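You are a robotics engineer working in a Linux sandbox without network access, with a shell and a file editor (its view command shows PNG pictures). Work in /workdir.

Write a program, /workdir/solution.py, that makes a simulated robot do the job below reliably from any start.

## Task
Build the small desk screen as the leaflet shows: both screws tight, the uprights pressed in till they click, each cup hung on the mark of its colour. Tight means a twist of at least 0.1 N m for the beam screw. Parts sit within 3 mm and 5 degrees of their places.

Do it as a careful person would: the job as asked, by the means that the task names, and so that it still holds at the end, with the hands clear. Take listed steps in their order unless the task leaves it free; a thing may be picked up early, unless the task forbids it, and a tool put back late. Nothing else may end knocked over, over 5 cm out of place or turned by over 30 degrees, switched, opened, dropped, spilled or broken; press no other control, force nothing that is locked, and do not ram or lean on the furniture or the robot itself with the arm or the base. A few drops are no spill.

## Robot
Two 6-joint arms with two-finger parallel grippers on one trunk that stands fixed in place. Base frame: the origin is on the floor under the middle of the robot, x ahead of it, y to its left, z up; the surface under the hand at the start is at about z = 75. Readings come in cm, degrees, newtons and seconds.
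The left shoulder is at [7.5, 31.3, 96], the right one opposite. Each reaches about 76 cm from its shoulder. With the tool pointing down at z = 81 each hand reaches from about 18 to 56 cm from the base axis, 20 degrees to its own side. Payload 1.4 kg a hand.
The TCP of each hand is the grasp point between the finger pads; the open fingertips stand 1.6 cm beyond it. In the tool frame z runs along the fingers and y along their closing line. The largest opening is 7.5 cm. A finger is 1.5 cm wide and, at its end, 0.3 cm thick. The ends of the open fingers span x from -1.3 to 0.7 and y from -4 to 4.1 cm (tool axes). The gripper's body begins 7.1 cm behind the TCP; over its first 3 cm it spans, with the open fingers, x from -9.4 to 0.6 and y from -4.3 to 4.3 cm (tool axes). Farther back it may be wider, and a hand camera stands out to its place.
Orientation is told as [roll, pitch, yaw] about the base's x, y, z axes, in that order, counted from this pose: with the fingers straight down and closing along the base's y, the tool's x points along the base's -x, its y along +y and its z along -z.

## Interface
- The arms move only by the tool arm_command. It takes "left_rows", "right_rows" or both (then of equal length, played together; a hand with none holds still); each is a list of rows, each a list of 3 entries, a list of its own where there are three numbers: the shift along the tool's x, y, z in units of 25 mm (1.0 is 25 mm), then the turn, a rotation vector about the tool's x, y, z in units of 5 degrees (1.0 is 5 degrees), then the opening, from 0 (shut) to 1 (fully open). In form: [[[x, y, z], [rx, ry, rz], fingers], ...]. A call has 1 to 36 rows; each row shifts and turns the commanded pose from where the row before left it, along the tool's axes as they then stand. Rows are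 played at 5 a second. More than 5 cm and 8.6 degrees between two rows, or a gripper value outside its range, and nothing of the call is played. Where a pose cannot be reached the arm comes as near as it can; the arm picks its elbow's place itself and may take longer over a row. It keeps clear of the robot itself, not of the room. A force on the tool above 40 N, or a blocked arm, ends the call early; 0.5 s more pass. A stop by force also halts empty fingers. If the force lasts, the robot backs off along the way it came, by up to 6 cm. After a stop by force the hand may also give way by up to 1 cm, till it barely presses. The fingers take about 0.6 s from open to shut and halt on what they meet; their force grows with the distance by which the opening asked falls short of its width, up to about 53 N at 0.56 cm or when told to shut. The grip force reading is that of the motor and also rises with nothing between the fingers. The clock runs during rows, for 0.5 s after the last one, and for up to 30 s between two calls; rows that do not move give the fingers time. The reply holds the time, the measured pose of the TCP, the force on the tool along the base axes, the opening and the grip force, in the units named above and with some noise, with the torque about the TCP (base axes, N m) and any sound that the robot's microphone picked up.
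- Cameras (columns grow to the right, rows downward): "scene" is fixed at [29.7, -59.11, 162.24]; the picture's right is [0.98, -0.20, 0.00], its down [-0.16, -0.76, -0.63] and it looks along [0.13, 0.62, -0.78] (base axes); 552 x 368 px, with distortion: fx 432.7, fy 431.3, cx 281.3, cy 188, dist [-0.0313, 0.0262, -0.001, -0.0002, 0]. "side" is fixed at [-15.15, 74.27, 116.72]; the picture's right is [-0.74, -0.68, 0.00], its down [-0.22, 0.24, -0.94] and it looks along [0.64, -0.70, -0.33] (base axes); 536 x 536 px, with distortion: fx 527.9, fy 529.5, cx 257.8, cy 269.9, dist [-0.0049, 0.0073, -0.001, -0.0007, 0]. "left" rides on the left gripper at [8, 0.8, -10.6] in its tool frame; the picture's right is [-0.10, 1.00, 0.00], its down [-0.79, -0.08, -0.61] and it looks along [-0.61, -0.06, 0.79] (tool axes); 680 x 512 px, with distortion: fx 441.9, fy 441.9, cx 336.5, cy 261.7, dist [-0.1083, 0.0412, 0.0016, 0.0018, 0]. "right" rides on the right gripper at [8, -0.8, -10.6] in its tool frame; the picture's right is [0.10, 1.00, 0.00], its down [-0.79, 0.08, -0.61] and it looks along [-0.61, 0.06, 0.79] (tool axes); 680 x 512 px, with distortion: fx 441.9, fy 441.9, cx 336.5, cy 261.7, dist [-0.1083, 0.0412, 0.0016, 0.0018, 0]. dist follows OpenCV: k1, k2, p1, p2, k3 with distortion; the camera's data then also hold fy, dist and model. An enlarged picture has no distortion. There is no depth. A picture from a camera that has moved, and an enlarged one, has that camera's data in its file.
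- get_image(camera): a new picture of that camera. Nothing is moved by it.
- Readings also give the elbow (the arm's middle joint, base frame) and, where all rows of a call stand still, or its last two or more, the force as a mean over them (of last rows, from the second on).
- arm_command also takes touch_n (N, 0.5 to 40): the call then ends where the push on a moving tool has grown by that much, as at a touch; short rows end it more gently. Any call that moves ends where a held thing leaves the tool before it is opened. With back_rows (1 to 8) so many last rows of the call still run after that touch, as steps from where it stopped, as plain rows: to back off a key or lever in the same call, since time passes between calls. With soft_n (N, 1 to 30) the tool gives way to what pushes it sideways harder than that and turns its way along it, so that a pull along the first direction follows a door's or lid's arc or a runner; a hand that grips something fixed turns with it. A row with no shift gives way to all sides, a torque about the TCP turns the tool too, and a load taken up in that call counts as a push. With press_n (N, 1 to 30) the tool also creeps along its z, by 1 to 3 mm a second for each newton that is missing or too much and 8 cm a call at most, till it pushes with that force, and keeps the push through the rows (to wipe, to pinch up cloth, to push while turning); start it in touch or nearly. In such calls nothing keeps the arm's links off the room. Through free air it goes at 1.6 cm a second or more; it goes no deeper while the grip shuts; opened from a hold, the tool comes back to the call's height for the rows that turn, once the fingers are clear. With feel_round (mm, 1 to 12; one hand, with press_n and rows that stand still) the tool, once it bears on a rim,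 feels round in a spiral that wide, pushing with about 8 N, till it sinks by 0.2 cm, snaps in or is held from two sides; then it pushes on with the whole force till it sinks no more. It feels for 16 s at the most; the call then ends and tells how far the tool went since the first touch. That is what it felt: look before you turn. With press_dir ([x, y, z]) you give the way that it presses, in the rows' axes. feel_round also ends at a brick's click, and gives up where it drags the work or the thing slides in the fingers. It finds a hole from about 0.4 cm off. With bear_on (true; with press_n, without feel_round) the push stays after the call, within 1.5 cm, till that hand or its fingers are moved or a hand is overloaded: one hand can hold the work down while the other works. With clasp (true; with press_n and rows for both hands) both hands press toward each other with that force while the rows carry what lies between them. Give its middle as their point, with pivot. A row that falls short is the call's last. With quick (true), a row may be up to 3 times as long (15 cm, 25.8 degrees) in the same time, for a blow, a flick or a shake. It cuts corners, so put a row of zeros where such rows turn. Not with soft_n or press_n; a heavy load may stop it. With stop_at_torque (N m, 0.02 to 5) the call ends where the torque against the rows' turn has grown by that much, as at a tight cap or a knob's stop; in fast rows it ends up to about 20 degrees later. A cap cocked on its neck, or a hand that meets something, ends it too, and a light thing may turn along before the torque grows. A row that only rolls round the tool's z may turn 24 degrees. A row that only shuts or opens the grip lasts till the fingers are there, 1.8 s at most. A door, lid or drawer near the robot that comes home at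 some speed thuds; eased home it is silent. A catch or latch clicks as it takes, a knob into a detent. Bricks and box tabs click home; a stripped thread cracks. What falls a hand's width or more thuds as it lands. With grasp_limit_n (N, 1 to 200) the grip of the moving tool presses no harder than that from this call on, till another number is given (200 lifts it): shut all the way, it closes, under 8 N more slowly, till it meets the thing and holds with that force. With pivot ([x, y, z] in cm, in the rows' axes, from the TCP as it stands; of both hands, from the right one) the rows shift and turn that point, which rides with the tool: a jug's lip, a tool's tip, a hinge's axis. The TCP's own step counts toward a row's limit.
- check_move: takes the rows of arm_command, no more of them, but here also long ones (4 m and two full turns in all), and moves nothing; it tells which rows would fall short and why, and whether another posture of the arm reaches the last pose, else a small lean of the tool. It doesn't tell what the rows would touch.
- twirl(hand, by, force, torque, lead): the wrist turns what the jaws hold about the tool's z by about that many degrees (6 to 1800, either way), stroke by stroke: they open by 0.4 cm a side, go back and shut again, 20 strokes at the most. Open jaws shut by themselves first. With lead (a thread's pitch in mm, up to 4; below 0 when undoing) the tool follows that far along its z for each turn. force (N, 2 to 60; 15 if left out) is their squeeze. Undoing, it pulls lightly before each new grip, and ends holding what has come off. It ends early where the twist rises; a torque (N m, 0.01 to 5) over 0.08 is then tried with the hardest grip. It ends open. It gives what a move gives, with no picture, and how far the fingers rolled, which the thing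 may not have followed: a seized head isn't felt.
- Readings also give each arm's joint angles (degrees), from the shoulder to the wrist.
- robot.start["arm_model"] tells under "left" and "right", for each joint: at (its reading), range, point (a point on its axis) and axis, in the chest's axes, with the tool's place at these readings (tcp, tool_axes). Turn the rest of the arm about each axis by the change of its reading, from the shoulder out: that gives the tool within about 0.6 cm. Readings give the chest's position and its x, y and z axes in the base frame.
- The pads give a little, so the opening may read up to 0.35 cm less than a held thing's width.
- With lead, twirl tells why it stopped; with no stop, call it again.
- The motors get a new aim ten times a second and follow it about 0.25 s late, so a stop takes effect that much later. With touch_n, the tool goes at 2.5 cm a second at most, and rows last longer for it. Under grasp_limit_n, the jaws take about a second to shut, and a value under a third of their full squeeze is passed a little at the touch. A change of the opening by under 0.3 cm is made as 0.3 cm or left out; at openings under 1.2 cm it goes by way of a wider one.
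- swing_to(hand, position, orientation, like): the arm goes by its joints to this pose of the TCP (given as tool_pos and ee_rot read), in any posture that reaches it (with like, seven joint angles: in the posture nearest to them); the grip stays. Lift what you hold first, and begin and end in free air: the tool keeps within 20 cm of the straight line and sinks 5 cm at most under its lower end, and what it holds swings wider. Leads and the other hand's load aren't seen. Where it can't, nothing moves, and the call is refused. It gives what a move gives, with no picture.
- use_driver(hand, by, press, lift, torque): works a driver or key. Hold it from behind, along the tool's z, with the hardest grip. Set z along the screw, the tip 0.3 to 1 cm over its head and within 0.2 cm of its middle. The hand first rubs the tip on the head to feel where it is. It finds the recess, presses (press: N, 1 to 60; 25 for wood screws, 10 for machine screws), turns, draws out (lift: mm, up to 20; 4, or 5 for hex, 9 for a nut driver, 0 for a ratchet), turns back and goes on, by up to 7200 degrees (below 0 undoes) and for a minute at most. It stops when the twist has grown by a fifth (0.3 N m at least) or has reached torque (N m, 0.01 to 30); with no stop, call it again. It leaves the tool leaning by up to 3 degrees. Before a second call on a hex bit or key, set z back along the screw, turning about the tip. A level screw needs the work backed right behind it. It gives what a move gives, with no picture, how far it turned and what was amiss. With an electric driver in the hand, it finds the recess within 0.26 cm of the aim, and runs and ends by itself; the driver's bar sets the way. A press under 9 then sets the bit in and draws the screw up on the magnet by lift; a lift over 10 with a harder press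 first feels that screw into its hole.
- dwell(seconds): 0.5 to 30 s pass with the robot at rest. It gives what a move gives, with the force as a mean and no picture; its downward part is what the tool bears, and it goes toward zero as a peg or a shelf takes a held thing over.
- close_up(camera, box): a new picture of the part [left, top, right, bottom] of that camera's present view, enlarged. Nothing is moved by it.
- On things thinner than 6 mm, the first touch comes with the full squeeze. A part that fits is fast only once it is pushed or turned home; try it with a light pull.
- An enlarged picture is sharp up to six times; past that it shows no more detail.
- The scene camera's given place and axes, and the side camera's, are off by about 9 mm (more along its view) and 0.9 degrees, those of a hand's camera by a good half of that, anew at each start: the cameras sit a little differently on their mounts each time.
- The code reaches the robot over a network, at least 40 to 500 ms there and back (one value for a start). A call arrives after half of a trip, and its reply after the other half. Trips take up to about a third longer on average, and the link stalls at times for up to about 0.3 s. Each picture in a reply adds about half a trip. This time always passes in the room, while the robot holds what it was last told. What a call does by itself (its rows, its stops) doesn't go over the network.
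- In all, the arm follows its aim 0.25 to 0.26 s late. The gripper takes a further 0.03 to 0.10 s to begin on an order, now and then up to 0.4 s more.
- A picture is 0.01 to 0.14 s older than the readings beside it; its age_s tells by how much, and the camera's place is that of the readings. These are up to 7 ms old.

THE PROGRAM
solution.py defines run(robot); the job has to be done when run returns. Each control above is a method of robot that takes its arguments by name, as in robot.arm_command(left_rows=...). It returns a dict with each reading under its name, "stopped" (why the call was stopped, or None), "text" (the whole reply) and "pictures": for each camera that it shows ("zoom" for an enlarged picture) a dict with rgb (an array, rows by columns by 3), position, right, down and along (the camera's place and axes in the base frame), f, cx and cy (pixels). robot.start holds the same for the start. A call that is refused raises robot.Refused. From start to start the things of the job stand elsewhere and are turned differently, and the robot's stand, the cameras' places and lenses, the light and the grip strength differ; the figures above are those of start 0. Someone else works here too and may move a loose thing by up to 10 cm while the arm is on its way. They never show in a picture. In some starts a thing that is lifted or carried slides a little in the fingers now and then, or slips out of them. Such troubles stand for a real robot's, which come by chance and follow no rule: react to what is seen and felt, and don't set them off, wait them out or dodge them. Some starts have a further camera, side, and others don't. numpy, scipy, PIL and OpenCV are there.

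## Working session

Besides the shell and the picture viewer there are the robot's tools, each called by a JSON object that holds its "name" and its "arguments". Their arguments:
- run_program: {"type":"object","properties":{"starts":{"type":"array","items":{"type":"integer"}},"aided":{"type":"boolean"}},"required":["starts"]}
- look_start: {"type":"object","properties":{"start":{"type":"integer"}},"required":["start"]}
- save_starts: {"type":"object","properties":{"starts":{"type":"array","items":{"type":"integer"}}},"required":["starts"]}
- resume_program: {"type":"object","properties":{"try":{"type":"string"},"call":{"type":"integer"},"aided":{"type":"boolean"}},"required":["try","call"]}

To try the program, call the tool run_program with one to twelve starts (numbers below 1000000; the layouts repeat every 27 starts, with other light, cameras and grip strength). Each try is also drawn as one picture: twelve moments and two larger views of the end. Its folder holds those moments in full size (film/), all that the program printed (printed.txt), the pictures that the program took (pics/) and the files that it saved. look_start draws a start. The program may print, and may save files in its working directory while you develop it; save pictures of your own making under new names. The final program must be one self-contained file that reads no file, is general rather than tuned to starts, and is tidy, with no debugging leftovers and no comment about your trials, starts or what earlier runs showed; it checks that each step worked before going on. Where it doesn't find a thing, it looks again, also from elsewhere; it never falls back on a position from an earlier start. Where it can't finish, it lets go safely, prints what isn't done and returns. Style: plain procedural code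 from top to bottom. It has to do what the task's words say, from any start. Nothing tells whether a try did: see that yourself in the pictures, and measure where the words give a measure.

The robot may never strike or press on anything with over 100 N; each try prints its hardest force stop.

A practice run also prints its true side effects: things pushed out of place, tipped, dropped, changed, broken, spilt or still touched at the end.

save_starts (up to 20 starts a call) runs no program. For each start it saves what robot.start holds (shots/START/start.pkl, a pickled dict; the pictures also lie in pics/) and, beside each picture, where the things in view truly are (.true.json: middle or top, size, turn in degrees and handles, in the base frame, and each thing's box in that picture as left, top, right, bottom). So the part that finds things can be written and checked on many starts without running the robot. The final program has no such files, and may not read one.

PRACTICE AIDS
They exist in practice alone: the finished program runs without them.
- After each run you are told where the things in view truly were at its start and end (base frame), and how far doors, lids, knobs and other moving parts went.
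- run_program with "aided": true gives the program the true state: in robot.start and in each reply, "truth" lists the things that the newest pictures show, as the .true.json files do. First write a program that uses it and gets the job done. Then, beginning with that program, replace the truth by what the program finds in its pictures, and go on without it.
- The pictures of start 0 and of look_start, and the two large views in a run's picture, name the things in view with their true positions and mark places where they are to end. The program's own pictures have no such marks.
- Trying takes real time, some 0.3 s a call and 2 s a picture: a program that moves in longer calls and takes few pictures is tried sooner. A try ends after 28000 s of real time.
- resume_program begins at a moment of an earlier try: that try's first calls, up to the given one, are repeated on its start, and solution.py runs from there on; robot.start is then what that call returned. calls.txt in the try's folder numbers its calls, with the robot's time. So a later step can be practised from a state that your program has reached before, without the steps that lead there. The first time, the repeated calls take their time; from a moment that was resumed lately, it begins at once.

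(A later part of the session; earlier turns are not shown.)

```bash
cd /workdir/dev; cat handle.py haul.py
```

```text
from grasp import *
# ---------------------------------------------------------------- taking and setting down

GENTLE = {"slat": 30, "cup": 25}
PINCH_ROOM = np.array([0.2, 0.12, 0.12, 2, 2, 2])


def neighbours(name, count=3):
    """The things nearest to this one, which steady the camera's pose in a picture of it."""
    others = sorted((other for other in PLACE if other != name), key=lambda other: np.linalg.norm(gap(where(name), where(other))[:3]))
    return others[:count]


def go_home(robot, hand):
    home = HOME + [35 * SIDE[hand], 0, 0, 0, 0, 0]
    return joint_distance(ARM[hand]["read"], home) < 3 or travel(robot, hand, home)


def tool_for(name, place):
    """The pose of the tool at which the part that it holds is at this place in the room."""
    return place @ inverse(PLACE[name])


def small_spot(name):
    return [(where(name)[:3, 3], 2.5)] if name in SCREWS else []


def is_there(robot, hand, name):
    """Look whether a thing is still where it was, and learn its place more exactly."""
    view = take_view(robot, hand)
    views = [view] + take_close_views(robot, hand, view, small_spot(name))
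    for other in neighbours(name):
        follow(hand, views, other, 0.65)
    loosen(name, [0.05, 0.05, 0.02, 2 if name in SLATS else 0.2, 0.1, 0.3])
    share = follow(hand, views, name, 0.55, None if CARRIER[name] else flat_slip(name, 0.8, 4))
    show(hand, views)  #dbg
    trace("  is there", name, share)  #dbg
    return share > 0


def draw_back(robot, hand):
    glide(robot, hand, way_out(hand, where(hand), ARM[hand]["width"], surroundings(hand)), 0.6)


def inspect(robot, name):
    """Look at a thing from up to two good viewpoints; tells whether it is there."""
    points = apply(where(name), 1.15 * outer_points(name))
    for across in (None, RANDOM.normal(size=3)):
        hand = nearer_hand(points.mean(0))
        goal = viewpoint(hand, points[RANDOM.integers(len(points), size=24)], (20, 55), 50, across=across, skip=[name])
        if goal is not None and travel(robot, hand, goal) and is_there(robot, hand, name):
            return True
    return False


def relocate(robot, name):
    """Make sure where a thing is that was not seen in its place; tells whether it is known again."""
    for thing in (CARRIER[name], name):
        if thing and not inspect(robot, thing):
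            return find_again(robot, thing)
    return True


def reach_for(robot, name, grasp):
    """Bring the open fingers round a thing; tells whether that went as planned."""
    hand, tool, opening = grasp["hand"], grasp["tool"], opening_for(grasp["width"])
    go_home(robot, OTHER[hand])
    before = where(name)
    above = gap(before @ tool, way_out(hand, before @ tool, opening, surroundings(hand)))
    ARM[hand]["grip"] = opening
    if not travel(robot, hand, reading_for(hand, before @ tool @ nudge(above))[0]):
        return False
    for part in (1, 0.3):
        if part < 1 or np.linalg.norm(gap(where(hand), where(name) @ tool @ nudge(above))[:3]) > 1.5:
            glide(robot, hand, where(name) @ tool @ nudge(above * part))
        if not is_there(robot, hand, name):
            glide(robot, hand, where(name) @ tool @ nudge(above))
            relocate(robot, name)
            return False
    glide(robot, hand, shift(z=0.15) @ where(name) @ tool, 0.5)
    settle(robot, hand, where(name) @ tool, np.eye(4), PINCH_ROOM * (0.4 if name in SCREWS else 1))
    return True


def let_go(robot, hand, name, carrier):
    """Open the fingers and draw the hand away."""
    relax(robot, hand)
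    if CARRIER[name] == hand:
        attach(name, carrier)
    set_grip(robot, hand, opening_for(ARM[hand]["held"]), grasp_limit_n=200)
    draw_back(robot, hand)


def grip(robot, name, grasp):
    """Shut the fingers on a thing; tells whether they stopped at its width."""
    hand = grasp["hand"]
    set_grip(robot, hand, 0, grasp_limit_n=GENTLE.get(kind_of(name), 200))
    play(robot, hand, [ARM[hand]["aim"]] * 3)
    ARM[hand].update(held=grasp["width"], dropped=False)
    trace("  gripped", name, ARM[hand]["width"], grasp["width"], gap(where(name) @ grasp["tool"], where(hand)))  #dbg
    return abs(ARM[hand]["width"] - grasp["width"] + 0.15) < 0.5


def still_held(robot, hand, name):
    """Check that a part is in the hand yet, and search for it if it has slipped out."""
    if not ARM[hand]["dropped"] and ARM[hand]["width"] > ARM[hand]["held"] - 0.7:
        return True
    trace("DROPPED", name, ARM[hand]["width"], where(name)[:3, 3], truth_list())  #dbg
    checkpoint("dropped_" + name)  #dbg
    take_aim(robot, hand)
    find_again(robot, name)
    return False


def take(robot, name, grasp, lift=4):
    """Pick a part up; tells whether it is in the hand."""
    hand = grasp["hand"]
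    if not reach_for(robot, name, grasp):
        return False
    if not grip(robot, name, grasp):
        let_go(robot, hand, name, None)
        relocate(robot, name)
        return False
    attach(name, hand)
    loosen(name, [0.12, 0.12, 0.08, 3 if name in SLATS else 1.5, 1.5, 1.5])
    glide(robot, hand, shift(z=1.5) @ where(hand), 0.4)
    glide(robot, hand, shift(z=lift - 1.5) @ where(hand), 0.6)
    if not still_held(robot, hand, name):
        return False
    look(robot, hand, [name], small_spot(name))
    trace("  in hand", name, gap(inverse(grasp["tool"]), PLACE[name]), ARM[hand]["width"])  #dbg
    return True


def carry(robot, hand, name, place):
    """Carry the part in the hand through free air to this place; tells whether it got there."""
    for _ in range(3):
        arrived = travel(robot, hand, reading_for(hand, tool_for(name, place))[0])
        if not still_held(robot, hand, name):
            return False
        COVER[SLOT[name], SLOT[name]] += grip_slip(name, 0.12, 1)
        if arrived:
            return True
    return False


def set_down(robot, hand, name, place):
    """Carry a part to a place on the table and leave it there."""
    if not carry(robot, hand, name, shift(z=3) @ place):
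        return False
    look(robot, hand, [name])
    glide(robot, hand, tool_for(name, shift(z=-0.3) @ place), 0.4)
    let_go(robot, hand, name, None)
    loosen(name, [0.3, 0.3, 0.3, 2, 2, 2])
    suppose(name, None, place, np.where(np.tile(abs(place[2, :3]) > 0.9, 2), [0.01] * 3 + [90] * 3, [9] * 3 + [0.02] * 3))
    return is_there(robot, hand, name) or relocate(robot, name)


def put_aside(robot, hand):
    """Put down whatever the hand still holds, at the nearest free place that it reaches."""
    name = held_by(hand)
    if name:
        poses, cost = free_places(name, lying_ways(name), None)
        merit = tool_merit(hand, poses @ inverse(PLACE[name]), ARM[hand]["held"], surroundings(hand), 4) - cost
        for choice in np.argsort(-merit)[:3]:
            if held_by(hand):
                set_down(robot, hand, name, poses[choice])


def move_part(robot, name, place):
    """Bring a part to another place on the table, if one was found."""
    grasp = place is not None and best_grasp(name, place @ likenesses(name), 4)
    return bool(grasp) and grasp["workable"] and take(robot, name, grasp) and set_down(robot, grasp["hand"], name, grasp["goal"])
from handle import *
# ---------------------------------------------------------------- bringing the foot within reach
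# Pulled by one stud, the foot trails like a cart whose axle lies TRAIL behind that stud.

TRAIL = 18.0
SITE, SITE_ROOM = np.array([39.5, 1.0, -145.0]), np.array([2.5, 3.0, 14.0])
IN_THE_WAY = ["beam", "rail"] + list(CUPS)


def trailing_places(foot, tracks):
    """The foot's places (x, y, yaw) as its stud follows each of the tracks."""
    axle, places = apply(foot, (STUD - TRAIL, 0, 0))[:2], []
    for stud in np.moveaxis(tracks, -2, 0):
        along = unit(stud - axle)
        axle = stud - TRAIL * along
        places.append(np.concatenate([stud - STUD * along, np.degrees(np.arctan2(along[..., 1:], along[..., :1]))], -1))
    return np.stack(places, -2)


def plan_haul(skip):
    """Places through which the foot can be pulled to the building site, clear of the things that stay."""
    foot = where("foot")
    start, part = stud_of(foot)[:2], np.linspace(0, 1, 25)[1:, None]
    ends = stud_of(flat_poses(SITE))[:2] + RANDOM.normal(size=(1500, 1, 2)) * 3.5
    bends = RANDOM.normal(size=(1500, 1, 2)) * np.linalg.norm(ends - start, axis=-1, keepdims=True) / 6
    places = trailing_places(foot, start + (ends - start) * part + 4 * part * (1 - part) * bends)
    cost = (((places[:, -1] - SITE) / SITE_ROOM) ** 2).sum(1) + (bends[:, 0] ** 2).sum(1) / 20
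    places, cost = places[np.argsort(cost)[:200]], np.sort(cost)[:200]
    rim = [(x, y, 0.5) for x in np.linspace(-17, 17, 12) for y in (-5, 5)] + [(x, y, 0.5) for x in (-19, 19) for y in (-2, 2)]
    poses = shift(z=TABLE) @ flat_poses(places[:, 1::2])
    points = np.array(rim) @ poses[..., :3, :3].swapaxes(-1, -2) + poses[..., None, :3, 3]
    nearest = np.min([thing_distance(points, *group).min(-1) for group in surroundings("right", skip + ["foot", "table", "leaflet", "screwdriver"])], 0)
    cost += 3 * np.maximum(2.5 - nearest.min(1), 0) ** 2 + np.maximum(4 - nearest[:, -1], 0) ** 2
    cost += np.maximum(21 - points[:, -1, :24, 0].min(1), 0) ** 2
    trace("  haul plan", places[cost.argmin(), -1], cost.min(), nearest[cost.argmin()].min())  #dbg
    return shift(z=TABLE) @ flat_poses(places[cost.argmin()])


def swept_space(poses, tool):
    """Spheres that the foot and the hand on its stud pass through."""
    centres, radii = body_spheres(arm_frames("right", reading_for("right", poses @ tool)[0]), 2)
    plate = np.vstack([apply(T, [(x, y, 1) for x in range(-18, 19, 3) for y in (-3, 3)]) for T in poses])
    low = centres[..., 2] - radii < TABLE + 12
    return np.vstack([plate, centres[low]]), np.r_[np.full(len(plate), 2.5), (radii + 0 * low)[low]]


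def clear_the_way(robot):
    """Set aside the parts that lie where the foot has to pass."""
    poses = np.vstack([where("foot")[None], plan_haul(IN_THE_WAY)])
    swept = swept_space(poses, choose_grasp("right", "foot", poses[-1:], 0, IN_THE_WAY)["tool"])
    for name in 3 * IN_THE_WAY:
        if name in PLACE and sphere_distance(apply(where(name), outer_points(name)), *swept).min() < 1.2:
            move_part(robot, name, choose_stopover(name, lying_ways(name)[:1], poses[-1] @ SEATS[name], 3, swept, list(PLACE)))
            for hand in HANDS:
                put_aside(robot, hand)
            checkpoint("parked_" + name)  #dbg


def stud_of(foot):
    return foot[..., :3, 3] + STUD * foot[..., :3, 0]


def trail_to(stud):
    """The foot's pose once its stud has been pulled straight to this point."""
    track = np.linspace(stud_of(where("foot")), stud, 5)[1:, :2]
    return shift(z=TABLE) @ flat_poses(trailing_places(where("foot"), track)[-1])


def drag_foot(robot, poses):
    """Pull the foot through these poses with the hand that grips its stud, pushing as hard as it takes."""
    tool, force = inverse(where("foot")) @ where("right"), 9.0
    for _ in range(10):
        stud = stud_of(where("foot"))
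        ahead = np.linalg.norm(stud_of(poses) - stud, axis=1)
        if ahead[-1] < 1 or ahead.argmin() == len(poses) - 1 or ARM["right"]["width"] < 0.8:
            break
        goal = trail_to(stud_of(poses[np.flatnonzero(ahead < max(3.5, ahead.min() + 1)).max()]))
        heading = unit(stud_of(goal) - stud)
        glide(robot, "right", goal @ tool, 0.7, force * heading)
        reached = stud_of(where("right") @ inverse(tool))
        force = min(force + 1.5 * (stud_of(goal) - reached) @ heading, 22)
        PLACE["foot"] = trail_to(reached)
        loosen_flat("foot", 0.8, 3)
        loosen(("right", "slack"), [0.2, 0.2, 0.2, 0.6, 0.6, 0.3])
        look(robot, "right", ["foot"])
        trace("  haul", where("foot")[:2, 3], yaw_of(where("foot")), "force", force, "slip", gap(where("foot") @ tool, where("right")), ARM["right"]["width"])  #dbg


def haul_foot(robot):
    """Pull the foot by its right stud, a stretch at a time, to where both hands can work on it."""
    for _ in range(10):
        poses = plan_haul([])
        lengths = np.linalg.norm(stud_of(poses) - stud_of(where("foot")), axis=1)
        if lengths[-1] < 2:
            return True
        poses = poses[lengths < 0.01 + lengths[-1] / np.ceil(lengths[-1] / 13)]
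        grasp = choose_grasp("right", "foot", shift(-5) @ poses[-1:], 0)
        if reach_for(robot, "foot", grasp):
            if grip(robot, "foot", grasp):
                drag_foot(robot, poses)
            let_go(robot, "right", "foot", None)
            loosen_flat("foot", 0.5, 2)
            if not is_there(robot, "right", "foot"):
                relocate(robot, "foot")
        if "foot" not in PLACE:
            break
    return False
```

```bash
cd /workdir/dev; cat mate.py screw.py build.py
```

```text
from haul import *
# ---------------------------------------------------------------- putting a part in its seat
# For each kind: how far above its seat it first meets what takes it, the places on it where it
# does so, and the miss allowed along and about its axes before it is lowered.

SCREW_START = 0.52
MATING = {"spacer": (4.0, [(0, 0, 0)], [0.05, 0.05, 0.12, 1.2, 1.2, 90]),
          "beam": (1.0, [(-STUD, 0, 0), (STUD, 0, 0)], [0.05, 0.05, 0.12, 1, 0.4, 0.25]),
          "screw": (2.0, [(0, 0, -2)], [0.04, 0.04, 0.1, 2, 2, 90]),
          "upright": (1.8, [(0, 0, -1.8)], [0.04, 0.04, 0.12, 0.8, 0.8, 1]),
          "slat": (0, [(-16.5, 0, 0), (16.5, 0, 0)], [0.07, 0.08, 0.2, 1.5, 0.5, 0.3]),
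          "rail": (1.1, [(-POST, 0, 0), (POST, 0, 0)], [0.06, 0.06, 0.12, 1.5, 0.4, 0.25]),
          "cup": (1.65, [(0, 0, 0)], [0.15, 0.06, 0.15, 1, 1.5, 1])}


def tips_of(name):
    """The places on a part at which it first meets what takes it."""
    return np.array(MATING[kind_of(name)][1]) + ((0, CUPS[name][1] - 0.25, CUPS[name][2] - 2) if name in CUPS else 0)


def seat_of(name):
    """Where a part belongs in the room, going by the parts that take it."""
    kind = kind_of(name)
    if kind in ("slat", "rail"):
        left, right = (apply(where(upright), (0, 0, 14.2)) for upright in UPRIGHTS)
        along = unit(right - left)
        across = unit(np.cross(Z, along))
        return pose(np.c_[along, across, np.cross(along, across)], (left + right) / 2) @ inverse(SEATS["rail"]) @ SEATS[name]
    support = {"screw": "beam", "upright": "beam", "cup": "rail"}.get(kind)
    return where(support) @ inverse(SEATS[support]) @ SEATS[name] if support else where("foot") @ SEATS[name]


def entry_of(name):
    """How high above its seat a part first meets what takes it."""
    return SEATS["rail"][2, 3] + 1.1 - SEATS[name][2, 3] if name in SLATS else MATING[kind_of(name)][0]


def built():
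    return ["foot"] + [name for name in SEATS if CARRIER.get(name) == "foot"]


def seat_miss(name):
    """How the part stands to its seat, in the seat's axes."""
    return gap(seat_of(name), where(name))


def post_watcher(robot, hand, name):
    """Bring the other hand's camera to where it sees the part meet its seat."""
    seat, entry = seat_of(name), entry_of(name)
    tips = apply(shift(z=entry + 0.3) @ seat, tips_of(name))
    points = [tip + offset for tip in tips for offset in 1.3 * np.array([X, -X, Y, -Y, 0 * Z])]
    others = reading_for(hand, np.array([tool_for(name, shift(z=up) @ seat) for up in (entry, entry + 3, 0)]))[0]
    span = np.linalg.norm(tips[0] - tips[-1])
    set_grip(robot, OTHER[hand], 0.5)
    goal = viewpoint(OTHER[hand], points, (15 + span / 2, 30 + span), 20, others, camera_pose(hand)[:3, 2], [name], 2.5)
    return goal is not None and travel(robot, OTHER[hand], goal)


def watch(robot, hand, name, eyes):
    """Look closely at a part and at its seat."""
    tips = apply(where(name), tips_of(name))
    loosen(name, [0.01, 0.01, 0.01, 0.1, 0.1, 0.1])
    for eye in eyes:
        shares = look(robot, eye, built() + [name], [(tip, 3.5 if name in SPACERS else 2.5) for tip in tips])
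        trace("  watch", eye, name, shares[name], seat_miss(name), "sd", np.sqrt(np.diag(relative_rates(name, "foot") @ COVER @ relative_rates(name, "foot").T)))  #dbg


def tip_of(name):
    return shift(*np.mean(tips_of(name), 0))


def shoulder_line(hand, name):
    """How far the part's tip moves for one degree of the shoulder."""
    return joint_rates(arm_frames(hand), shift(*(where(name) @ tip_of(name))[:3, 3]))[:3] @ SHOULDER


def line_up(robot, hand, name, eyes, aside):
    """Hold a part just above its seat, where a turn of the shoulder alone will bring it in."""
    room, tip = MATING[kind_of(name)][2], tip_of(name)
    for attempt in range(5):
        line = shoulder_line(hand, name)
        goal = shift(*(aside + entry_of(name) * Z + 0.25 * line / line[2])) @ seat_of(name) @ tip
        if ARM[hand]["dropped"] or attempt and np.linalg.norm(gap(where(name) @ tip, goal) / room) < 1.6:
            return True
        settle(robot, hand, goal, PLACE[name] @ tip, room, 14)
        watch(robot, hand, name, eyes)
    return False


def dip(robot, hand, name, height):
    """Lower the part by the shoulder alone, till it is this high above its seat or clearly bears on something."""
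    for extra in (0.2, 0.6, 1.0, 1.5, 2.0):
        left = seat_miss(name)[2] - height
        if left < 0.05:
            break
        rest, angle = rest_aim(hand, ARM[hand]["read"]), left / -shoulder_line(hand, name)[2]
        play(robot, hand, [rest + SHOULDER * (FRICTION + extra + angle / 2)] * 2 + [rest + SHOULDER * angle / 2])
        trace("   dip", extra, seat_miss(name))  #dbg


def fetch(robot, name):
    """Take a part in a way that suits its seat, by way of another place if need be; gives the hand that holds it."""
    seat, rise = seat_of(name) @ shift(z=SCREW_START * (name in SCREWS)), entry_of(name) + 2
    grasp = best_grasp(name, seat @ likenesses(name), rise)
    if not grasp["workable"]:
        move_part(robot, name, choose_stopover(name, lying_ways(name), seat, rise))
    elif take(robot, name, grasp, max(4, rise - seat_miss(name)[2]) if CARRIER[name] == "foot" else 4):
        relabel(name, inverse(grasp["goal"]) @ seat)
        return grasp["hand"]
    return None


def present(robot, hand, name):
    """Hold a part a little above its seat; tells which cameras see it there."""
    staging = shift(0, -2, entry_of(name) + 0.7) if name in CUPS else shift(z=entry_of(name) + 2)
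    if not carry(robot, hand, name, seat_of(name) @ staging):
        return []
    eyes = [hand] + [OTHER[hand]] * post_watcher(robot, hand, name)
    watch(robot, hand, name, eyes)
    glide(robot, hand, tool_for(name, shift(z=entry_of(name) + 0.5) @ seat_of(name)), 0.4)
    return eyes


def enter(robot, hand, name, eyes):
    """Bring the tip of a part into its seat, trying a little to one side or another where it bears on the rim."""
    depth = 1.6 if name in SLATS else 0.4
    for attempt in range(6):
        if not still_held(robot, hand, name):
            return False
        aside = RANDOM.normal(size=3) * [1, 1, 0] * 0.06 * (attempt > 1)
        lined = line_up(robot, hand, name, eyes, aside)
        dip(robot, hand, name, entry_of(name) - depth)
        watch(robot, hand, name, eyes)
        trace("ENTER", name, attempt, lined, seat_miss(name))  #dbg
        if seat_miss(name)[2] < entry_of(name) - depth + 0.2:
            return True
    return False


def lower(robot, hand, name, height, force):
    """Lower a part that has entered its seat till it is this high above it."""
    for _ in range(4 + int(entry_of(name) / 1.2)):
        now = seat_miss(name)[2]
        if now < height + 0.1:
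            break
        glide(robot, hand, tool_for(name, shift(z=max(now - 1.5, height - 0.1)) @ seat_of(name)), 0.3, -force * Z)
        trace("LOWER", seat_miss(name))  #dbg
from mate import *
# ---------------------------------------------------------------- turning a screw with the fingers
# The tool leans so that its fingertips are right under the wrist, which can then roll it round the screw by itself.

TIGHT = 0.115
LONG_STROKE, SHORT_STROKE = (60, 0, -60), (24, 8, -8, -24)
HEAD_GRASP = grasp_pose((0, 0, 0), 0, 11) @ shift(-0.25, 0, -1.65)


def wrist_stroke(hand, read, rolls):
    """Readings that follow on from read, with the wrist at each of the rolls and the fingertips in their place."""
    pivot, reads = inverse(HEAD_GRASP), []
    goal = (arm_frames(hand, read)[6] @ pivot)[:3, 3]
    for roll in rolls:
        read = np.r_[read[:5], roll]
        for _ in range(4):
            frames = arm_frames(hand, read)
            point = (frames[6] @ pivot)[:3, 3]
            read[3:5] += np.linalg.solve(joint_rates(frames, shift(*point))[:2, 3:5], (goal - point)[:2])
        reads.append(read)
    return np.array(reads)


def stroke_start(hand, name, height, roll):
    """The tool's pose at which a stroke begins, with the fingertips this high above the beam."""
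    head = seat_of(name)[:3, 3] + (height + 0.22) * Z
    out = head - BASE[hand]
    middle = reading_for(hand, flat_pose(*head[:2], np.degrees(np.arctan2(out[1], out[0])), head[2]) @ HEAD_GRASP)[0]
    return arm_frames(hand, wrist_stroke(hand, middle, [roll])[0])[6]


def roll_to(robot, hand, roll, push=0 * Z):
    read = ARM[hand]["read"]
    return track(robot, hand, wrist_stroke(hand, read, np.linspace(read[5], roll, 3 + int(abs(roll - read[5]) / 8))[1:]), push)


def head_height(robot, hand, name):
    """Look how far a screw still stands out of the beam."""
    loosen(name, [0, 0, 0.05, 0, 0, 0])
    look(robot, hand, built(), small_spot(name))
    return seat_miss(name)[2]


def turn_head(robot, hand, name, rolls):
    """Pinch the head and turn it from the first of the rolls to the last; gives the twist that is felt at each."""
    roll_to(robot, hand, rolls[0])
    take_aim(robot, hand)
    goal = stroke_start(hand, name, max(head_height(robot, hand, name) - 0.3, 0), rolls[0])
    tip = inverse(goal) @ shift(*(goal @ inverse(HEAD_GRASP))[:3, 3])
    settle(robot, hand, goal @ tip, tip, [0.1, 0.12, 0.07, 3, 3, 10])
    set_grip(robot, hand, 0)
    twists = []
    for roll in rolls[1:]:
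        if 0.75 < ARM[hand]["width"] < 1.2 and not ARM[hand]["lost"]:
            reply = roll_to(robot, hand, roll, -3.5 * Z)
            lever = (where(hand) - seat_of(name))[:3, 3] / 100
            twists.append(reply[hand + "_ft_torque"][2] + np.cross(lever, reply[hand + "_ft_force"])[2])
    PLACE[name] = PLACE[name] @ shift(z=-np.clip((rolls[0] - ARM[hand]["read"][5]) / 3600, 0, max(seat_miss(name)[2], 0)))
    trace("STROKE", "h", seat_miss(name)[2], screws_truth(), "w", ARM[hand]["width"], np.array(twists), "head", apply(inverse(where(hand)), seat_of(name)[:3, 3]))  #dbg
    relax(robot, hand)
    set_grip(robot, hand, 2.6)
    take_aim(robot, hand)
    return twists


def tighten(robot, hand, name):
    """Turn a screw down till its head is on the beam and, in two strokes, resists with more than the twist asked for."""
    ARM[hand]["grip"] = 2.6
    if not travel(robot, hand, reading_for(hand, stroke_start(hand, name, 2.5, LONG_STROKE[0]))[0]):
        return False
    glide(robot, hand, stroke_start(hand, name, head_height(robot, hand, name), LONG_STROKE[0]), 0.4)
    running, excess, firm = [], [], 0
    for _ in range(30):
        near = max(excess, default=0) > TIGHT / 2 and seat_miss(name)[2] < 0.2
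        twists = turn_head(robot, hand, name, SHORT_STROKE if near else LONG_STROKE)
        running += twists * (len(running) < 12)
        excess = [twist - np.median(running) for twist in twists]
        firm += near and len(excess) == 3 and np.mean(excess) > TIGHT
        if firm == 2:
            break
    glide(robot, hand, shift(z=3) @ where(hand), 0.6)
    return firm > 0
from screw import *
# ---------------------------------------------------------------- building the screen


def clicked(reply):
    return any(sound in line for line in reply["text"].split("\n") if line.startswith("heard") for sound in ("snap", "click"))


def push(robot, hand, force, point):
    """Push down with a point of the tool for a moment, and ease off again."""
    read = ARM[hand]["read"]
    rest, lead = rest_aim(hand, read), force_lead(hand, read, -force * Z, point)
    reply = play(robot, hand, [rest + part * lead for part in (0.3, 0.6, 0.85, 1, 1, 1, 1, 0.6, 0.3, 0)])
    trace("PUSH", force, reply[hand + "_ft_force"], ARM[hand]["read"] - read, clicked(reply))  #dbg
    return reply


def press_home(robot, hand, name):
    """Push the upright in the hand down its own axis, harder and harder, till it clicks."""
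    return any(clicked(push(robot, hand, force, PLACE[name][:3, 3])) for force in range(14, 43, 4))


def centre_cup(robot, hand, name, eyes):
    """Shift a cup that is hooked over the rail to the middle of its mark, and let it down there."""
    tip = shift(0, CUPS[name][1] - HOOK / 2, CUPS[name][2])
    for _ in range(4):
        settle(robot, hand, shift(z=0.25) @ seat_of(name) @ tip, PLACE[name] @ tip, [0.05, 0.15, 0.12, 2, 0.8, 2])
        dip(robot, hand, name, 0.05)
        watch(robot, hand, name, eyes)
        if abs(gap(seat_of(name) @ tip, where(name) @ tip)[0]) < 0.1:
            break


def is_seated(robot, name):
    """Look whether a part that was left in its seat sits right there."""
    tips = apply(where(name), tips_of(name))
    points = [tip + offset for tip in tips for offset in 2.5 * np.array([X, -X, Y, -Y, Z])]
    span = np.linalg.norm(tips[0] - tips[-1])
    goal = viewpoint("left", points, (18 + span / 2, 32 + span), 35, skip=[name], margin=2.5)
    if goal is not None:
        travel(robot, "left", goal)
    watch(robot, "left", name, ["left"])
    misses = apply(inverse(seat_of(name)) @ where(name), tips_of(name)) - tips_of(name)
    trace("CHECK", name, seat_miss(name), misses)  #dbg
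    return (abs(misses) < [0.2 if name in CUPS else 0.3, 0.3, 0.3]).all() and abs(seat_miss(name)[3:5]).max() < 4


def put(robot, name):
    """Take a part and leave it in its seat; tells whether it is in."""
    hand = fetch(robot, name)
    eyes = hand and present(robot, hand, name)
    if not eyes or not enter(robot, hand, name, eyes):
        return False
    checkpoint("entered_" + name)  #dbg
    height = SCREW_START * (name in SCREWS)
    lower(robot, hand, name, height + {"screw": 0.1, "upright": 0.1, "cup": 0.5}.get(kind_of(name), 0), 3)
    watch(robot, hand, name, eyes)
    if name in CUPS:
        centre_cup(robot, hand, name, eyes)
    if name in UPRIGHTS and not press_home(robot, hand, name):
        return False
    go_home(robot, OTHER[hand])
    let_go(robot, hand, name, "foot")
    loosen(name, [0.15, 0.15, 0.4, 2, 2, 2])
    seat = inverse(where("foot")) @ seat_of(name) @ shift(z=height)
    relabel(name, spin(Z, -gap(seat, PLACE[name])[5] * (name in SPACERS + SCREWS)))
    suppose(name, "foot", seat, [0.03, 0.03, 0.1, 0.5, 0.5, 1] if name in SCREWS else [0.3, 0.15, 0.3, 1.5, 1, 1])
    if name in SCREWS:
        checkpoint("in_" + name)  #dbg
        return tighten(robot, hand, name)
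    if hand != "left":
        go_home(robot, hand)
    return is_seated(robot, name) or name in UPRIGHTS


def build(robot):
    """Do the job step by step; gives the steps that are left undone."""
    steps = list(SEATS)
    if not survey(robot):
        return ["finding the parts"] + steps
    checkpoint("survey")  #dbg
    clear_the_way(robot)
    if not haul_foot(robot):
        return ["moving the foot within reach"] + steps
    checkpoint("haul")  #dbg
    return assemble(robot, steps)


def assemble(robot, steps):
    for number, name in enumerate(steps):
        trace("=====", name)  #dbg
        for _ in range(5):
            if name not in PLACE:
                return steps[number:]
            done = tighten(robot, "left", name) if name in SCREWS and CARRIER[name] == "foot" else put(robot, name)
            trace("PUT", name, done, [r for r in against_truth() if r[0] == name])  #dbg
            if done:
                break
            for hand in HANDS:
                if held_by(hand):
                    glide(robot, hand, shift(z=entry_of(name) + 2 - min(seat_miss(name)[2], entry_of(name))) @ where(hand), 0.4)
                    put_aside(robot, hand)
        else:
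            return steps[number:]
        checkpoint("done_" + name)  #dbg
    return []


def job(robot):
    begin_belief(robot.start)
    begin_driving(robot)
    undone = build(robot)
    for hand in HANDS:
        go_home(robot, hand)
    print("Not done: " + ", ".join(undone) if undone else "The desk screen is built.")
```

```bash
cd /workdir/dev; cat devrun.py offl.py trace0.py mk.py ed.py x1.py tv lay.py; ls /workdir/runs | tail -20; df -h /workdir | tail -1
```

```text
from build import *
import pickle,time as _time,os,copy,traceback
DEV={'n':0,'t':0,'truth':{},'views':[],'pic':None,'draw':True,'log':[]}
KIND={'screen foot':('foot',2.4),'round spacer':('spacer',1.5),'short beam':('beam',1.2),'felt slat':('slat',2.2),'top rail':('rail',0.7),'grooved upright':('upright',6.75),'beam screw':('screw',-0.8),'fittings block':('block',1.1),'pen cup':('pen',4.4),'clip cup':('clip',2.7),'note cup':('note',3.4)}
class Proxy:
    def __init__(s,r): s.r=r; s.start=r.start; s.Refused=r.Refused
    def __getattr__(s,n):
        def f(**k):
            DEV['n']+=1
            r=getattr(s.r,n)(**k); DEV['t']=r.get('time',DEV['t'])
            if r.get('truth'): DEV['truth']=r['truth']
            if r.get('pictures'): DEV['pic']=(DEV['n'],{kk:v for kk,v in list(r['pictures'].values())[0].items() if kk!='rgb'})
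            extra=[l for l in r['text'].split('\n') if not l.startswith(('stops so far','time','left_','right_','chest','left joints','right joints','truth'))]
            if extra and n not in('get_image','close_up'): trace('REPLY',DEV['n'],n,' | '.join(extra)[:600])
            DEV['reply']=r
            DEV['log'].append((DEV['n'],n,{a:b for a,b in k.items() if 'rows' not in a},{a:b for a,b in r.items() if a not in('pictures','text','truth')},{h:ARM[h].get('aim') for h in ARM}))
            return r
        return f
def keep_view(hand): DEV['views'].append((hand,{h:(ARM[h]['read'].copy(),ARM[h]['width']) for h in HANDS},DEV['pic']))
def overlay(hand,view):
    im=view['smooth']; im=(255*(np.clip(im/np.percentile(im,99.5),0,1))**0.7).astype(np.uint8)[...,::-1].copy()
    Ci=inverse(camera_pose(hand))
    for name in PLACE:
        T=Ci@where(name); e=visible_edges(view,SHAPES[name],T,[],spacing=7)
        if len(e['local'])==0: continue
        e=visible_edges(view,SHAPES[name],T,solids_in_view(hand,name),spacing=7)
        if len(e['local'])==0: continue
        at,n,_,_=edge_pixels(view,e,T); off,there,_=find_edges(view,at,n,2)
        for p,ok in zip(at,there&(abs(off)<1.3)): cv2.circle(im,(int(p[0]*8),int(p[1]*8)),7,(0,255,0) if ok else (0,0,255),-1,cv2.LINE_AA,3)
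    return im
def show(hand,views):
    trace('  SHOW',DEV['n']-len(views)+1,hand,len(views),'t',DEV['t'])
    if DEV['draw']:
        for i,v in enumerate(views): cv2.imwrite(f"ov_{DEV['n']-len(views)+1+i:04d}_{hand}.jpg",overlay(hand,v))
def against_truth(things=None):
    things=things or DEV['truth']; things=things.get('things',things) if isinstance(things,dict) else things
    out=[]
    for name in PLACE:
        T=where(name); best=None
        for t in things:
            if t['name'] in KIND and KIND[t['name']][0] in name.split():
                d=apply(T,(0,0,KIND[t['name']][1]))-t['centre']
                if best is None or np.linalg.norm(d)<np.linalg.norm(best[0]): best=(d,wrap(yaw_of(T)-t['yaw'],SHAPES[name]['period'] or 1e-3),t['tilt'])
        if best: out.append((name,)+best)
    return out
STATE=['ARM','PLACE','CARRIER','FIXTURES','NOTES']
def checkpoint(tag):
    trace('CHECKPOINT',tag,'call',DEV['n'],'t',DEV['t'],'cpu',_time.process_time())
    pickle.dump(({k:globals()[k] for k in STATE if k in globals()},COVER,DEV['n']),open(f'cp_{tag}.pkl','wb'))
def restore(path):
    st,cov,DEV['n']=pickle.load(open(path,'rb')); COVER[:]=cov
    for k,v in st.items():
        if k in STATE: globals()[k].clear(); globals()[k].update(v)
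    for h in ARM: ARM[h].setdefault('lost',False); ARM[h].setdefault('dropped',False); ARM[h].setdefault('held',0)
def harness(robot,body):
    TRACE.append(open('trace.txt','w')); robot=Proxy(robot); cv2.setNumThreads(1)
    try: body(robot)
    except Exception: trace(traceback.format_exc()); print(traceback.format_exc()[-700:])
    finally:
        pickle.dump((DEV['views'],DEV['log']),open('log.pkl','wb')); trace('END calls',DEV['n'],'t',DEV['t'],'cpu',_time.process_time())
def truth_list():
    t=DEV['truth']; return t.get('things',t) if isinstance(t,dict) else t
def final_truth(robot):
    things={}
    for cam in ('scene','left','right'):
        robot.get_image(camera=cam)
        for t in truth_list(): things[(t['name'],tuple(t['centre']))]=t
    foot=[t for t in things.values() if t['name']=='screen foot']
    if foot:
        F=flat_pose(*foot[0]['centre'][:2],foot[0]['yaw'])
        trace('FINAL',[(t['name'].split()[0],apply(inverse(F),t['centre']),t['tilt']) for t in things.values() if t['name'] in KIND and t['centre'][2]>77.25 and t is not foot[0]])
def screws_truth():
    return [(x['centre'][2],x['yaw']) for x in truth_list() if x['name']=='beam screw' and x['centre'][2]>79]
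from devrun import *
import json,glob,mont
np.set_printoptions(precision=2,suppress=True,linewidth=190)
def picmap(run):
    calls=[int(l.split()[0]) for l in open(f'/workdir/runs/{run}/calls.txt') if 'get_image' in l or 'close_up' in l]
    fs=sorted((f for f in glob.glob(f'/workdir/runs/{run}/pics/*.json') if '/000_' not in f and 'true' not in f),key=lambda f:int(f.split('/')[-1].split('_')[0]))
    return dict(zip(calls[::-1],fs[::-1]))
def pic(run,n):
    f=picmap(run)[n]; p=json.load(open(f)); p['rgb']=cv2.imread(f[:-4]+'png')[...,::-1]; return p
def lastpics(run,call,k=4): return sorted(n for n in picmap(run) if n<=call)[-k:]
def cp(run,tag): restore(f'/workdir/runs/{run}/cp_{tag}.pkl'); return DEV['n']
def draw(view,items):
    im=view['smooth']; im=(255*(np.clip(im/np.percentile(im,99.5),0,1))**0.7).astype(np.uint8)[...,::-1].copy()
    for o,T,sol in items:
        e=visible_edges(view,o,T,sol,spacing=7)
        if len(e['local'])==0: continue
        at,n,_,_=edge_pixels(view,e,T); off,there,_=find_edges(view,at,n,3)
        for p,q,o_,ok in zip(at,n,off,there):
            cv2.circle(im,(int(p[0]*8),int(p[1]*8)),7,(0,255,0) if ok else (0,0,255),-1,cv2.LINE_AA,3)
            if ok: r=p+q*o_*10; cv2.line(im,(int(p[0]*8),int(p[1]*8)),(int(r[0]*8),int(r[1]*8)),(0,255,255),1,cv2.LINE_AA,3)
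    return im
import numpy as _np
TRACE=[]
def _fmt(x):
    if isinstance(x,(float,_np.floating)): return f'{x:.2f}'
    if isinstance(x,_np.ndarray): return '['+' '.join(f'{v:.2f}' for v in x.ravel())+']'
    if isinstance(x,(list,tuple)): return '('+' '.join(_fmt(v) for v in x)+')'
    return str(x)
def trace(*a):
    s=' '.join(_fmt(x) for x in a)
    if TRACE: TRACE[0].write(s+'\n'); TRACE[0].flush()
def show(*a): pass
def checkpoint(*a): pass
import sys,re
MODS='geo shapes see kin parts belief find move plan look survey grasp handle haul mate screw build'.split()
args=sys.argv[1:]
final='--final' in args
args=[a for a in args if a!='--final']
out=''
for f in ([] if final else ['trace0'])+MODS+args:
    s=open('/workdir/dev/'+f+'.py').read()
    s=re.sub(r'(?m)^from \w+ import \*\n','',s)
    if final: s=re.sub(r'(?m)^.*#dbg\n','',s)
    out+=('\n\n' if out else '')+s
open('/workdir/solution.py','w').write(out)
def sub(f,a,b,n=1):
    f='/workdir/dev/'+f; s=open(f).read(); assert a in s,(f,a); open(f,'w').write(s.replace(a,b) if n==0 else s.replace(a,b,n))
def between(f,a,b,new):
    f='/workdir/dev/'+f; s=open(f).read(); i=s.index(a); j=s.index(b,i+1) if b else len(s); open(f,'w').write(s[:i]+new+s[j:])
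def body(robot):
    job(robot); final_truth(robot)
def run(robot): harness(robot,body)
#!/bin/bash
# compact trace view: tv NNN[_startS] [extra grep -v]
grep -hv "follow\|SHOW\|pulse${2:+\\|$2}" /workdir/runs/$1*/trace.txt | sed 's/ sd .*//' | awk '/settle/{n++; last=$0; next} {if(n){print last, n; n=0} print}' | cut -c1-${W:-170}
from grasp import *
import devlib,pickle,sys
np.set_printoptions(precision=1,suppress=True,linewidth=170)
def setup(st):
    begin_belief(pickle.load(open(f'/workdir/shots/{st}/start.pkl','rb'))); FIXTURES.clear()
    for h in HANDS: ARM[h]['grip']=7.5; ARM[h]['read']=HOME+[40*SIDE[h],0,0,0,0,0]
    T=devlib.truth_poses(devlib.truth_of(st)); g=lambda k:[t for n,t in T if n==k]
    for n in('foot','beam','rail','pen','clip','note'): believe(n,None,g(n)[0],np.zeros(6))
    for n,t in zip(SPACERS,sorted(g('spacer'),key=lambda t:t[0,3])): believe(n,None,t,np.zeros(6))
    for n,t in zip(('teal slat','brown slat','beige slat'),sorted(g('slat'),key=lambda t:t[0,3])): believe(n,None,t,np.zeros(6))
    u=sorted(g('upright'),key=lambda t:t[1,3]); B=u[0]@shift(0.26,-1.5,-2.8); believe('block',None,B,np.zeros(6))
    for n,o in FITTINGS.items(): believe(n,'block',shift(*o),np.zeros(6))
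    FIXTURES['rest']=(where('brown slat'),REST)
if __name__=='__main__':
  for st in range(20):
    setup(st); out=[]
    for n in SPACERS+SCREWS+UPRIGHTS:
        tools,w,dis=grasps_of(n)
        m=tool_merit('left',where(n)@tools,w,surroundings('left',[n]),3); k=(m-dis).argmax()
        out.append(f'{n[:2]}{where(n)[:2,3].round().astype(int)} m{m[k]:.1f} l{tilt_of(tools[k]@pose(DOWN)):.0f}')
    print(st,*out)
021_start0
022_start0
023_start0
024_start0
025_start0
026_start0
027_start0
028_start0
029_start0
030_start0
031_start0
032_start0
033_start0
034_start0
035_start1
035_start2
035_start3
035_start4
035_start5
035_start6
/dev/vda        252G  4.4G   77G   6% /
```

View /workdir/start0/pics/000_scene.png

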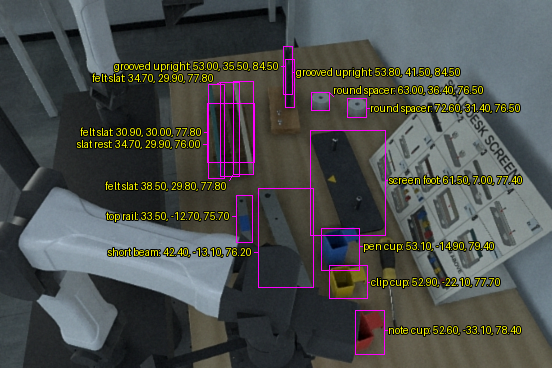

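```bash
cd /workdir/dev; for s in 1 2 3 4 5 6; do echo "== $s"; grep "CHECKPOINT\|END calls" ../runs/035_start$s/trace.txt | awk '{printf "%s%s:%s/%d  ", $2, ($3=="call"?"":$3), ($3=="call"?$4:$5), ($3=="call"?$6:$7)} END{print ""}'; done; ls ../runs/035_start1 | grep -v ov_ | head -40; ls ../runs/035_start1/pics | tail -5; cat t16.py t17.py devlib.py
```

```text
== 1
survey:33/72  parked_beam:67/148  parked_rail:89/194  parked_pen:111/241  haul:216/402  entered_spacer1:288/502  done_spacer1:302/530  entered_spacer2:385/636  done_spacer2:401/673  entered_beam:484/777  done_beam:502/810  entered_screw1:559/885  in_screw1:569/904  done_screw1:796/1271  entered_screw2:853/1339  in_screw2:863/1358  done_screw2:1140/1778  entered_upright1:1212/1859  done_upright1:1230/1904  entered_upright2:1312/2032  done_upright2:1330/2068  entered_brownslat:1492/2320  calls1530:2406.00/237  
== 2
survey:32/79  parked_beam:58/147  parked_rail:88/213  parked_pen:116/273  haul:215/443  entered_spacer1:436/716  done_spacer1:450/743  entered_spacer2:507/830  done_spacer2:523/867  entered_beam:586/964  done_beam:604/1001  entered_screw1:646/1066  in_screw1:652/1077  done_screw1:898/1508  entered_screw2:938/1566  in_screw2:948/1587  done_screw2:1311/2190  entered_upright1:1337/2231  done_upright1:1353/2269  entered_upright2:1404/2352  done_upright2:1423/2396  calls1543:2639.50/209  
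== 3
survey:31/74  parked_beam:55/132  parked_rail:82/189  parked_pen:107/239  haul:209/392  entered_spacer1:249/455  done_spacer1:263/477  calls275:508.20/59  
== 4
survey:29/78  parked_beam:53/146  parked_rail:74/197  parked_pen:95/252  haul:196/442  entered_spacer1:248/535  done_spacer1:264/571  entered_spacer2:339/684  done_spacer2:356/723  entered_beam:405/809  done_beam:423/848  entered_screw1:467/923  in_screw1:477/946  done_screw1:690/1338  calls1035:1807.20/161  
== 5
survey:29/61  parked_beam:56/126  parked_rail:86/193  parked_pen:111/251  haul:214/407  entered_spacer1:259/474  done_spacer1:275/506  entered_spacer2:340/590  done_spacer2:356/622  entered_beam:466/737  done_beam:484/769  entered_screw1:547/840  in_screw1:557/859  done_screw1:785/1197  entered_screw2:836/1253  in_screw2:846/1269  done_screw2:1065/1596  entered_upright1:1126/1665  done_upright1:1143/1702  entered_upright2:1200/1779  done_upright2:1219/1814  entered_brownslat:1944/2513  done_brownslat:1968/2562  entered_beigeslat:2071/2697  calls2139:2843.20/307  
== 6
survey:25/58  parked_beam:51/126  parked_rail:71/174  parked_pen:95/228  haul:173/363  entered_spacer1:228/451  done_spacer1:241/477  entered_spacer2:299/564  done_spacer2:315/600  entered_beam:384/698  done_beam:402/734  entered_screw1:445/799  in_screw1:451/810  calls2456:4028.60/217  
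calls.txt
cp_done_beam.pkl
cp_done_screw 1.pkl
cp_done_screw 2.pkl
cp_done_spacer 1.pkl
cp_done_spacer 2.pkl
cp_done_upright 1.pkl
cp_done_upright 2.pkl
cp_entered_beam.pkl
cp_entered_brown slat.pkl
cp_entered_screw 1.pkl
cp_entered_screw 2.pkl
cp_entered_spacer 1.pkl
cp_entered_spacer 2.pkl
cp_entered_upright 1.pkl
cp_entered_upright 2.pkl
cp_haul.pkl
cp_in_screw 1.pkl
cp_in_screw 2.pkl
cp_parked_beam.pkl
cp_parked_pen.pkl
cp_parked_rail.pkl
cp_survey.pkl
film
film.png
log.pkl
pics
printed.txt
solution.py
trace.txt
983_zoom.png
993_left.json
993_left.png
994_zoom.json
994_zoom.png
from offl import *
run='035_start2'; n=cp(run,'entered_spacer 1'); ns=lastpics(run,n); print(n,ns)
ims=[]
for hand,(a,b) in (('left',ns[:2]),('right',ns[2:])):
    P=[pic(run,a),pic(run,b)]
    views=[make_view(p) for p in P]; R={}
    for name in ('foot','spacer 1'):
        T0=inverse(camera_pose(hand))@where(name); T=T0; sol=solids_in_view(hand,name); cov=np.diag([1,1,1,3,3,3.])**2
        for _ in range(4): T,M,_,share,c=refine_pose(views,SHAPES[name],T,T,cov,sol)
        print(hand,name,share,c,gap(T0,T),np.sqrt(np.diag(np.linalg.inv(M+np.linalg.inv(cov))))); R[name]=(SHAPES[name],T,sol)
    print('  rel',gap(R['foot'][1]@SEATS['spacer 1'],R['spacer 1'][1]))
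    ims+=[draw(v,R.values()) for v in views]
mont.mont(ims,2,680)
from offl import *
import time
cp('035_start1','done_upright 1'); name='upright 2'
g=best_grasp(name,seat_of(name)@likenesses(name),3.8); hand='left'
op=opening_for(g['width']); out=way_out(hand,where(name)@g['tool'],op,surroundings(hand)); ARM[hand]['grip']=op
goal=reading_for(hand,out)[0]; print(ARM[hand]['read'],goal,gap(where(name)@g['tool'],out),ARM['right']['read'])
gr=surroundings(hand); print(clearance(hand,np.array([ARM[hand]['read'],goal]),op,gr))
for i in range(4):
    t=time.time(); w=find_way(hand,goal,2.5); print(None if w is None else len(w),time.time()-t)
rs=np.linspace(ARM[hand]['read'],goal,15); print(clearance(hand,rs,op,gr))
cp('035_start1','done_upright 2'); name='brown slat'; seat=seat_of(name)
import trace0; trace0.TRACE.append(sys.stdout) if 0 else 0
for hand in HANDS:
    tools,w,d=grasps_of(name)
    m=tool_merit(hand,seat@tools,w,surroundings(hand,[name]),16.6).reshape(2,15,7)
    f=tool_merit(hand,where(name)@tools,w,surroundings(hand),4).reshape(2,15,7)
    print(hand); 
    for h in (0,1):
        for i,l in enumerate(range(-30,41,5)):
            if m[h,i].max()>-3 or f[h,i].max()>0 and l%10==0: print(h,l,np.clip(m[h,i],-99,9).round().astype(int),np.clip(f[h,i],-99,9).round().astype(int))
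from see import *
import pickle,glob,json,os
from scipy.spatial.transform import Rotation as Rot
np.set_printoptions(precision=2,suppress=True,linewidth=170)
KIND={'screen foot':('foot',2.4),'round spacer':('spacer',1.5),'short beam':('beam',1.2),'felt slat':('slat',2.2),'top rail':('rail',0.7),'grooved upright':('upright',6.75),'beam screw':('screw',-0.8),'fittings block':('block',1.1),'pen cup':('pen',4.4),'clip cup':('clip',2.7),'note cup':('note',3.4)}
def cam_pose(p): return pose(np.c_[p['right'],p['down'],p['along']],p['position'])
def ortho(T):
    u,_,v=np.linalg.svd(T[:3,:3]); return pose(u@v,T[:3,3])
def truth_of(start):
    seen={}
    for f in glob.glob(f'/workdir/shots/{start}/pics/*.true.json'):
        for t in json.load(open(f))['things']: seen[(t['name'],tuple(t['centre']))]=t
    return [seen[k] for k in sorted(seen)]
def truth_poses(things):
    out=[]
    for t in things:
        if t['name'] in KIND:
            k,dz=KIND[t['name']]; c=t['centre']; out.append([k,flat_pose(c[0],c[1],t['yaw'],c[2]-dz)])
    return out
def draw(view,items,solids_of=None,gain=1.6,scale=1):
    im=(255*(np.clip(view['rgb'],0,255)/255)**(1/gain)).astype(np.uint8)[...,::-1]
    im=cv2.resize(im,None,fx=scale,fy=scale,interpolation=cv2.INTER_CUBIC)
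    for i,(o,T) in enumerate(items):
        sol=[(T2,)+s for j,(o2,T2) in enumerate(items) if j!=i for s in o2['solids']]
        e=visible_edges(view,o,T,sol)
        if len(e['local'])==0: continue
        at,n,_,_=edge_pixels(view,e,T)
        off,there,_=find_edges(view,at,n,2)
        for p,ok in zip((at+0.5)*scale-0.5,there&(abs(off)<1.2)):
            cv2.circle(im,(int(p[0]*8),int(p[1]*8)),7,(0,255,0) if ok else (0,0,255),-1,cv2.LINE_AA,3)
    return im
def run_dir(n,st=None): return glob.glob(f'/workdir/runs/{n:03d}_start{"*" if st is None else st}')[0]
def picfiles(run): return sorted([f for f in glob.glob(f'{run}/pics/*.png') if '/000_' not in f],key=lambda f:int(f.split('/')[-1].split('_')[0]))
def run_log(n,st=None):
    run=run_dir(n,st)
    L=pickle.load(open(run+'/log.pkl','rb'))
    if 'rgb' not in L[0]['pic']:
        for e,f in zip(L,picfiles(run)): e['pic']['rgb']=cv2.imread(f)[...,::-1].copy()
    return L
def cam_mount(h):
    s=SIDE[h]
    al=unit(np.array([-0.6093,-0.0598*s,0.7907])); ri=unit(np.array([-0.0976*s,0.9952,0])); ri=unit(ri-al*(ri@al))
    return pose(np.c_[ri,np.cross(al,ri),al],[7.955,0.782*s,-10.63])
FINGERS=pickle.load(open('/workdir/dev/fing.pkl','rb'))
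def finger_mask(view,h,op,mount):
    V=FINGERS[0]; s=SIDE[h]; m=np.zeros(view['rgb'].shape[:2],np.uint8); Ti=inverse(mount)
    def px(p,sg):
        q=np.array(p)*[1,sg*s,1]+[0,sg*s*op/2,0]; q=np.vstack([np.linspace(q[i],q[i+1],6) for i in range(len(q)-1)])
        return project(view,apply(Ti,q))
    for o,i,sg in(('Ao','Ai',-1),('Bo','Bi',1)):
        cv2.fillPoly(m,[px(np.vstack([V[o],[[0.6,2.6,-7.2],[-9,0.3,-7.2]],V[i][::-1]]),sg).astype(np.int32)],1)
    cv2.fillPoly(m,[px([[0.7,-9,-6.3],[0.7,6,-6.3],[0.7,6,-9],[0.7,-9,-9],[0.7,-9,-6.3]],1).astype(np.int32)],1)
    k=int(0.12*view['f'][0]/13)+2
    view['free']=cv2.dilate(m,np.ones((2*k+1,2*k+1),np.uint8))==0
def merged(items):
    E=[];sol=[]
    for o,T in items:
        e=o['edges'].copy(); e[:,:3]=apply(T,e[:,:3])
        for a in(3,6,9): e[:,a:a+3]=e[:,a:a+3]@T[:3,:3].T
        E.append(e); sol+=[(T,)+s for s in o['solids']]
    return dict(solids=[],edges=np.vstack(E)),sol
```

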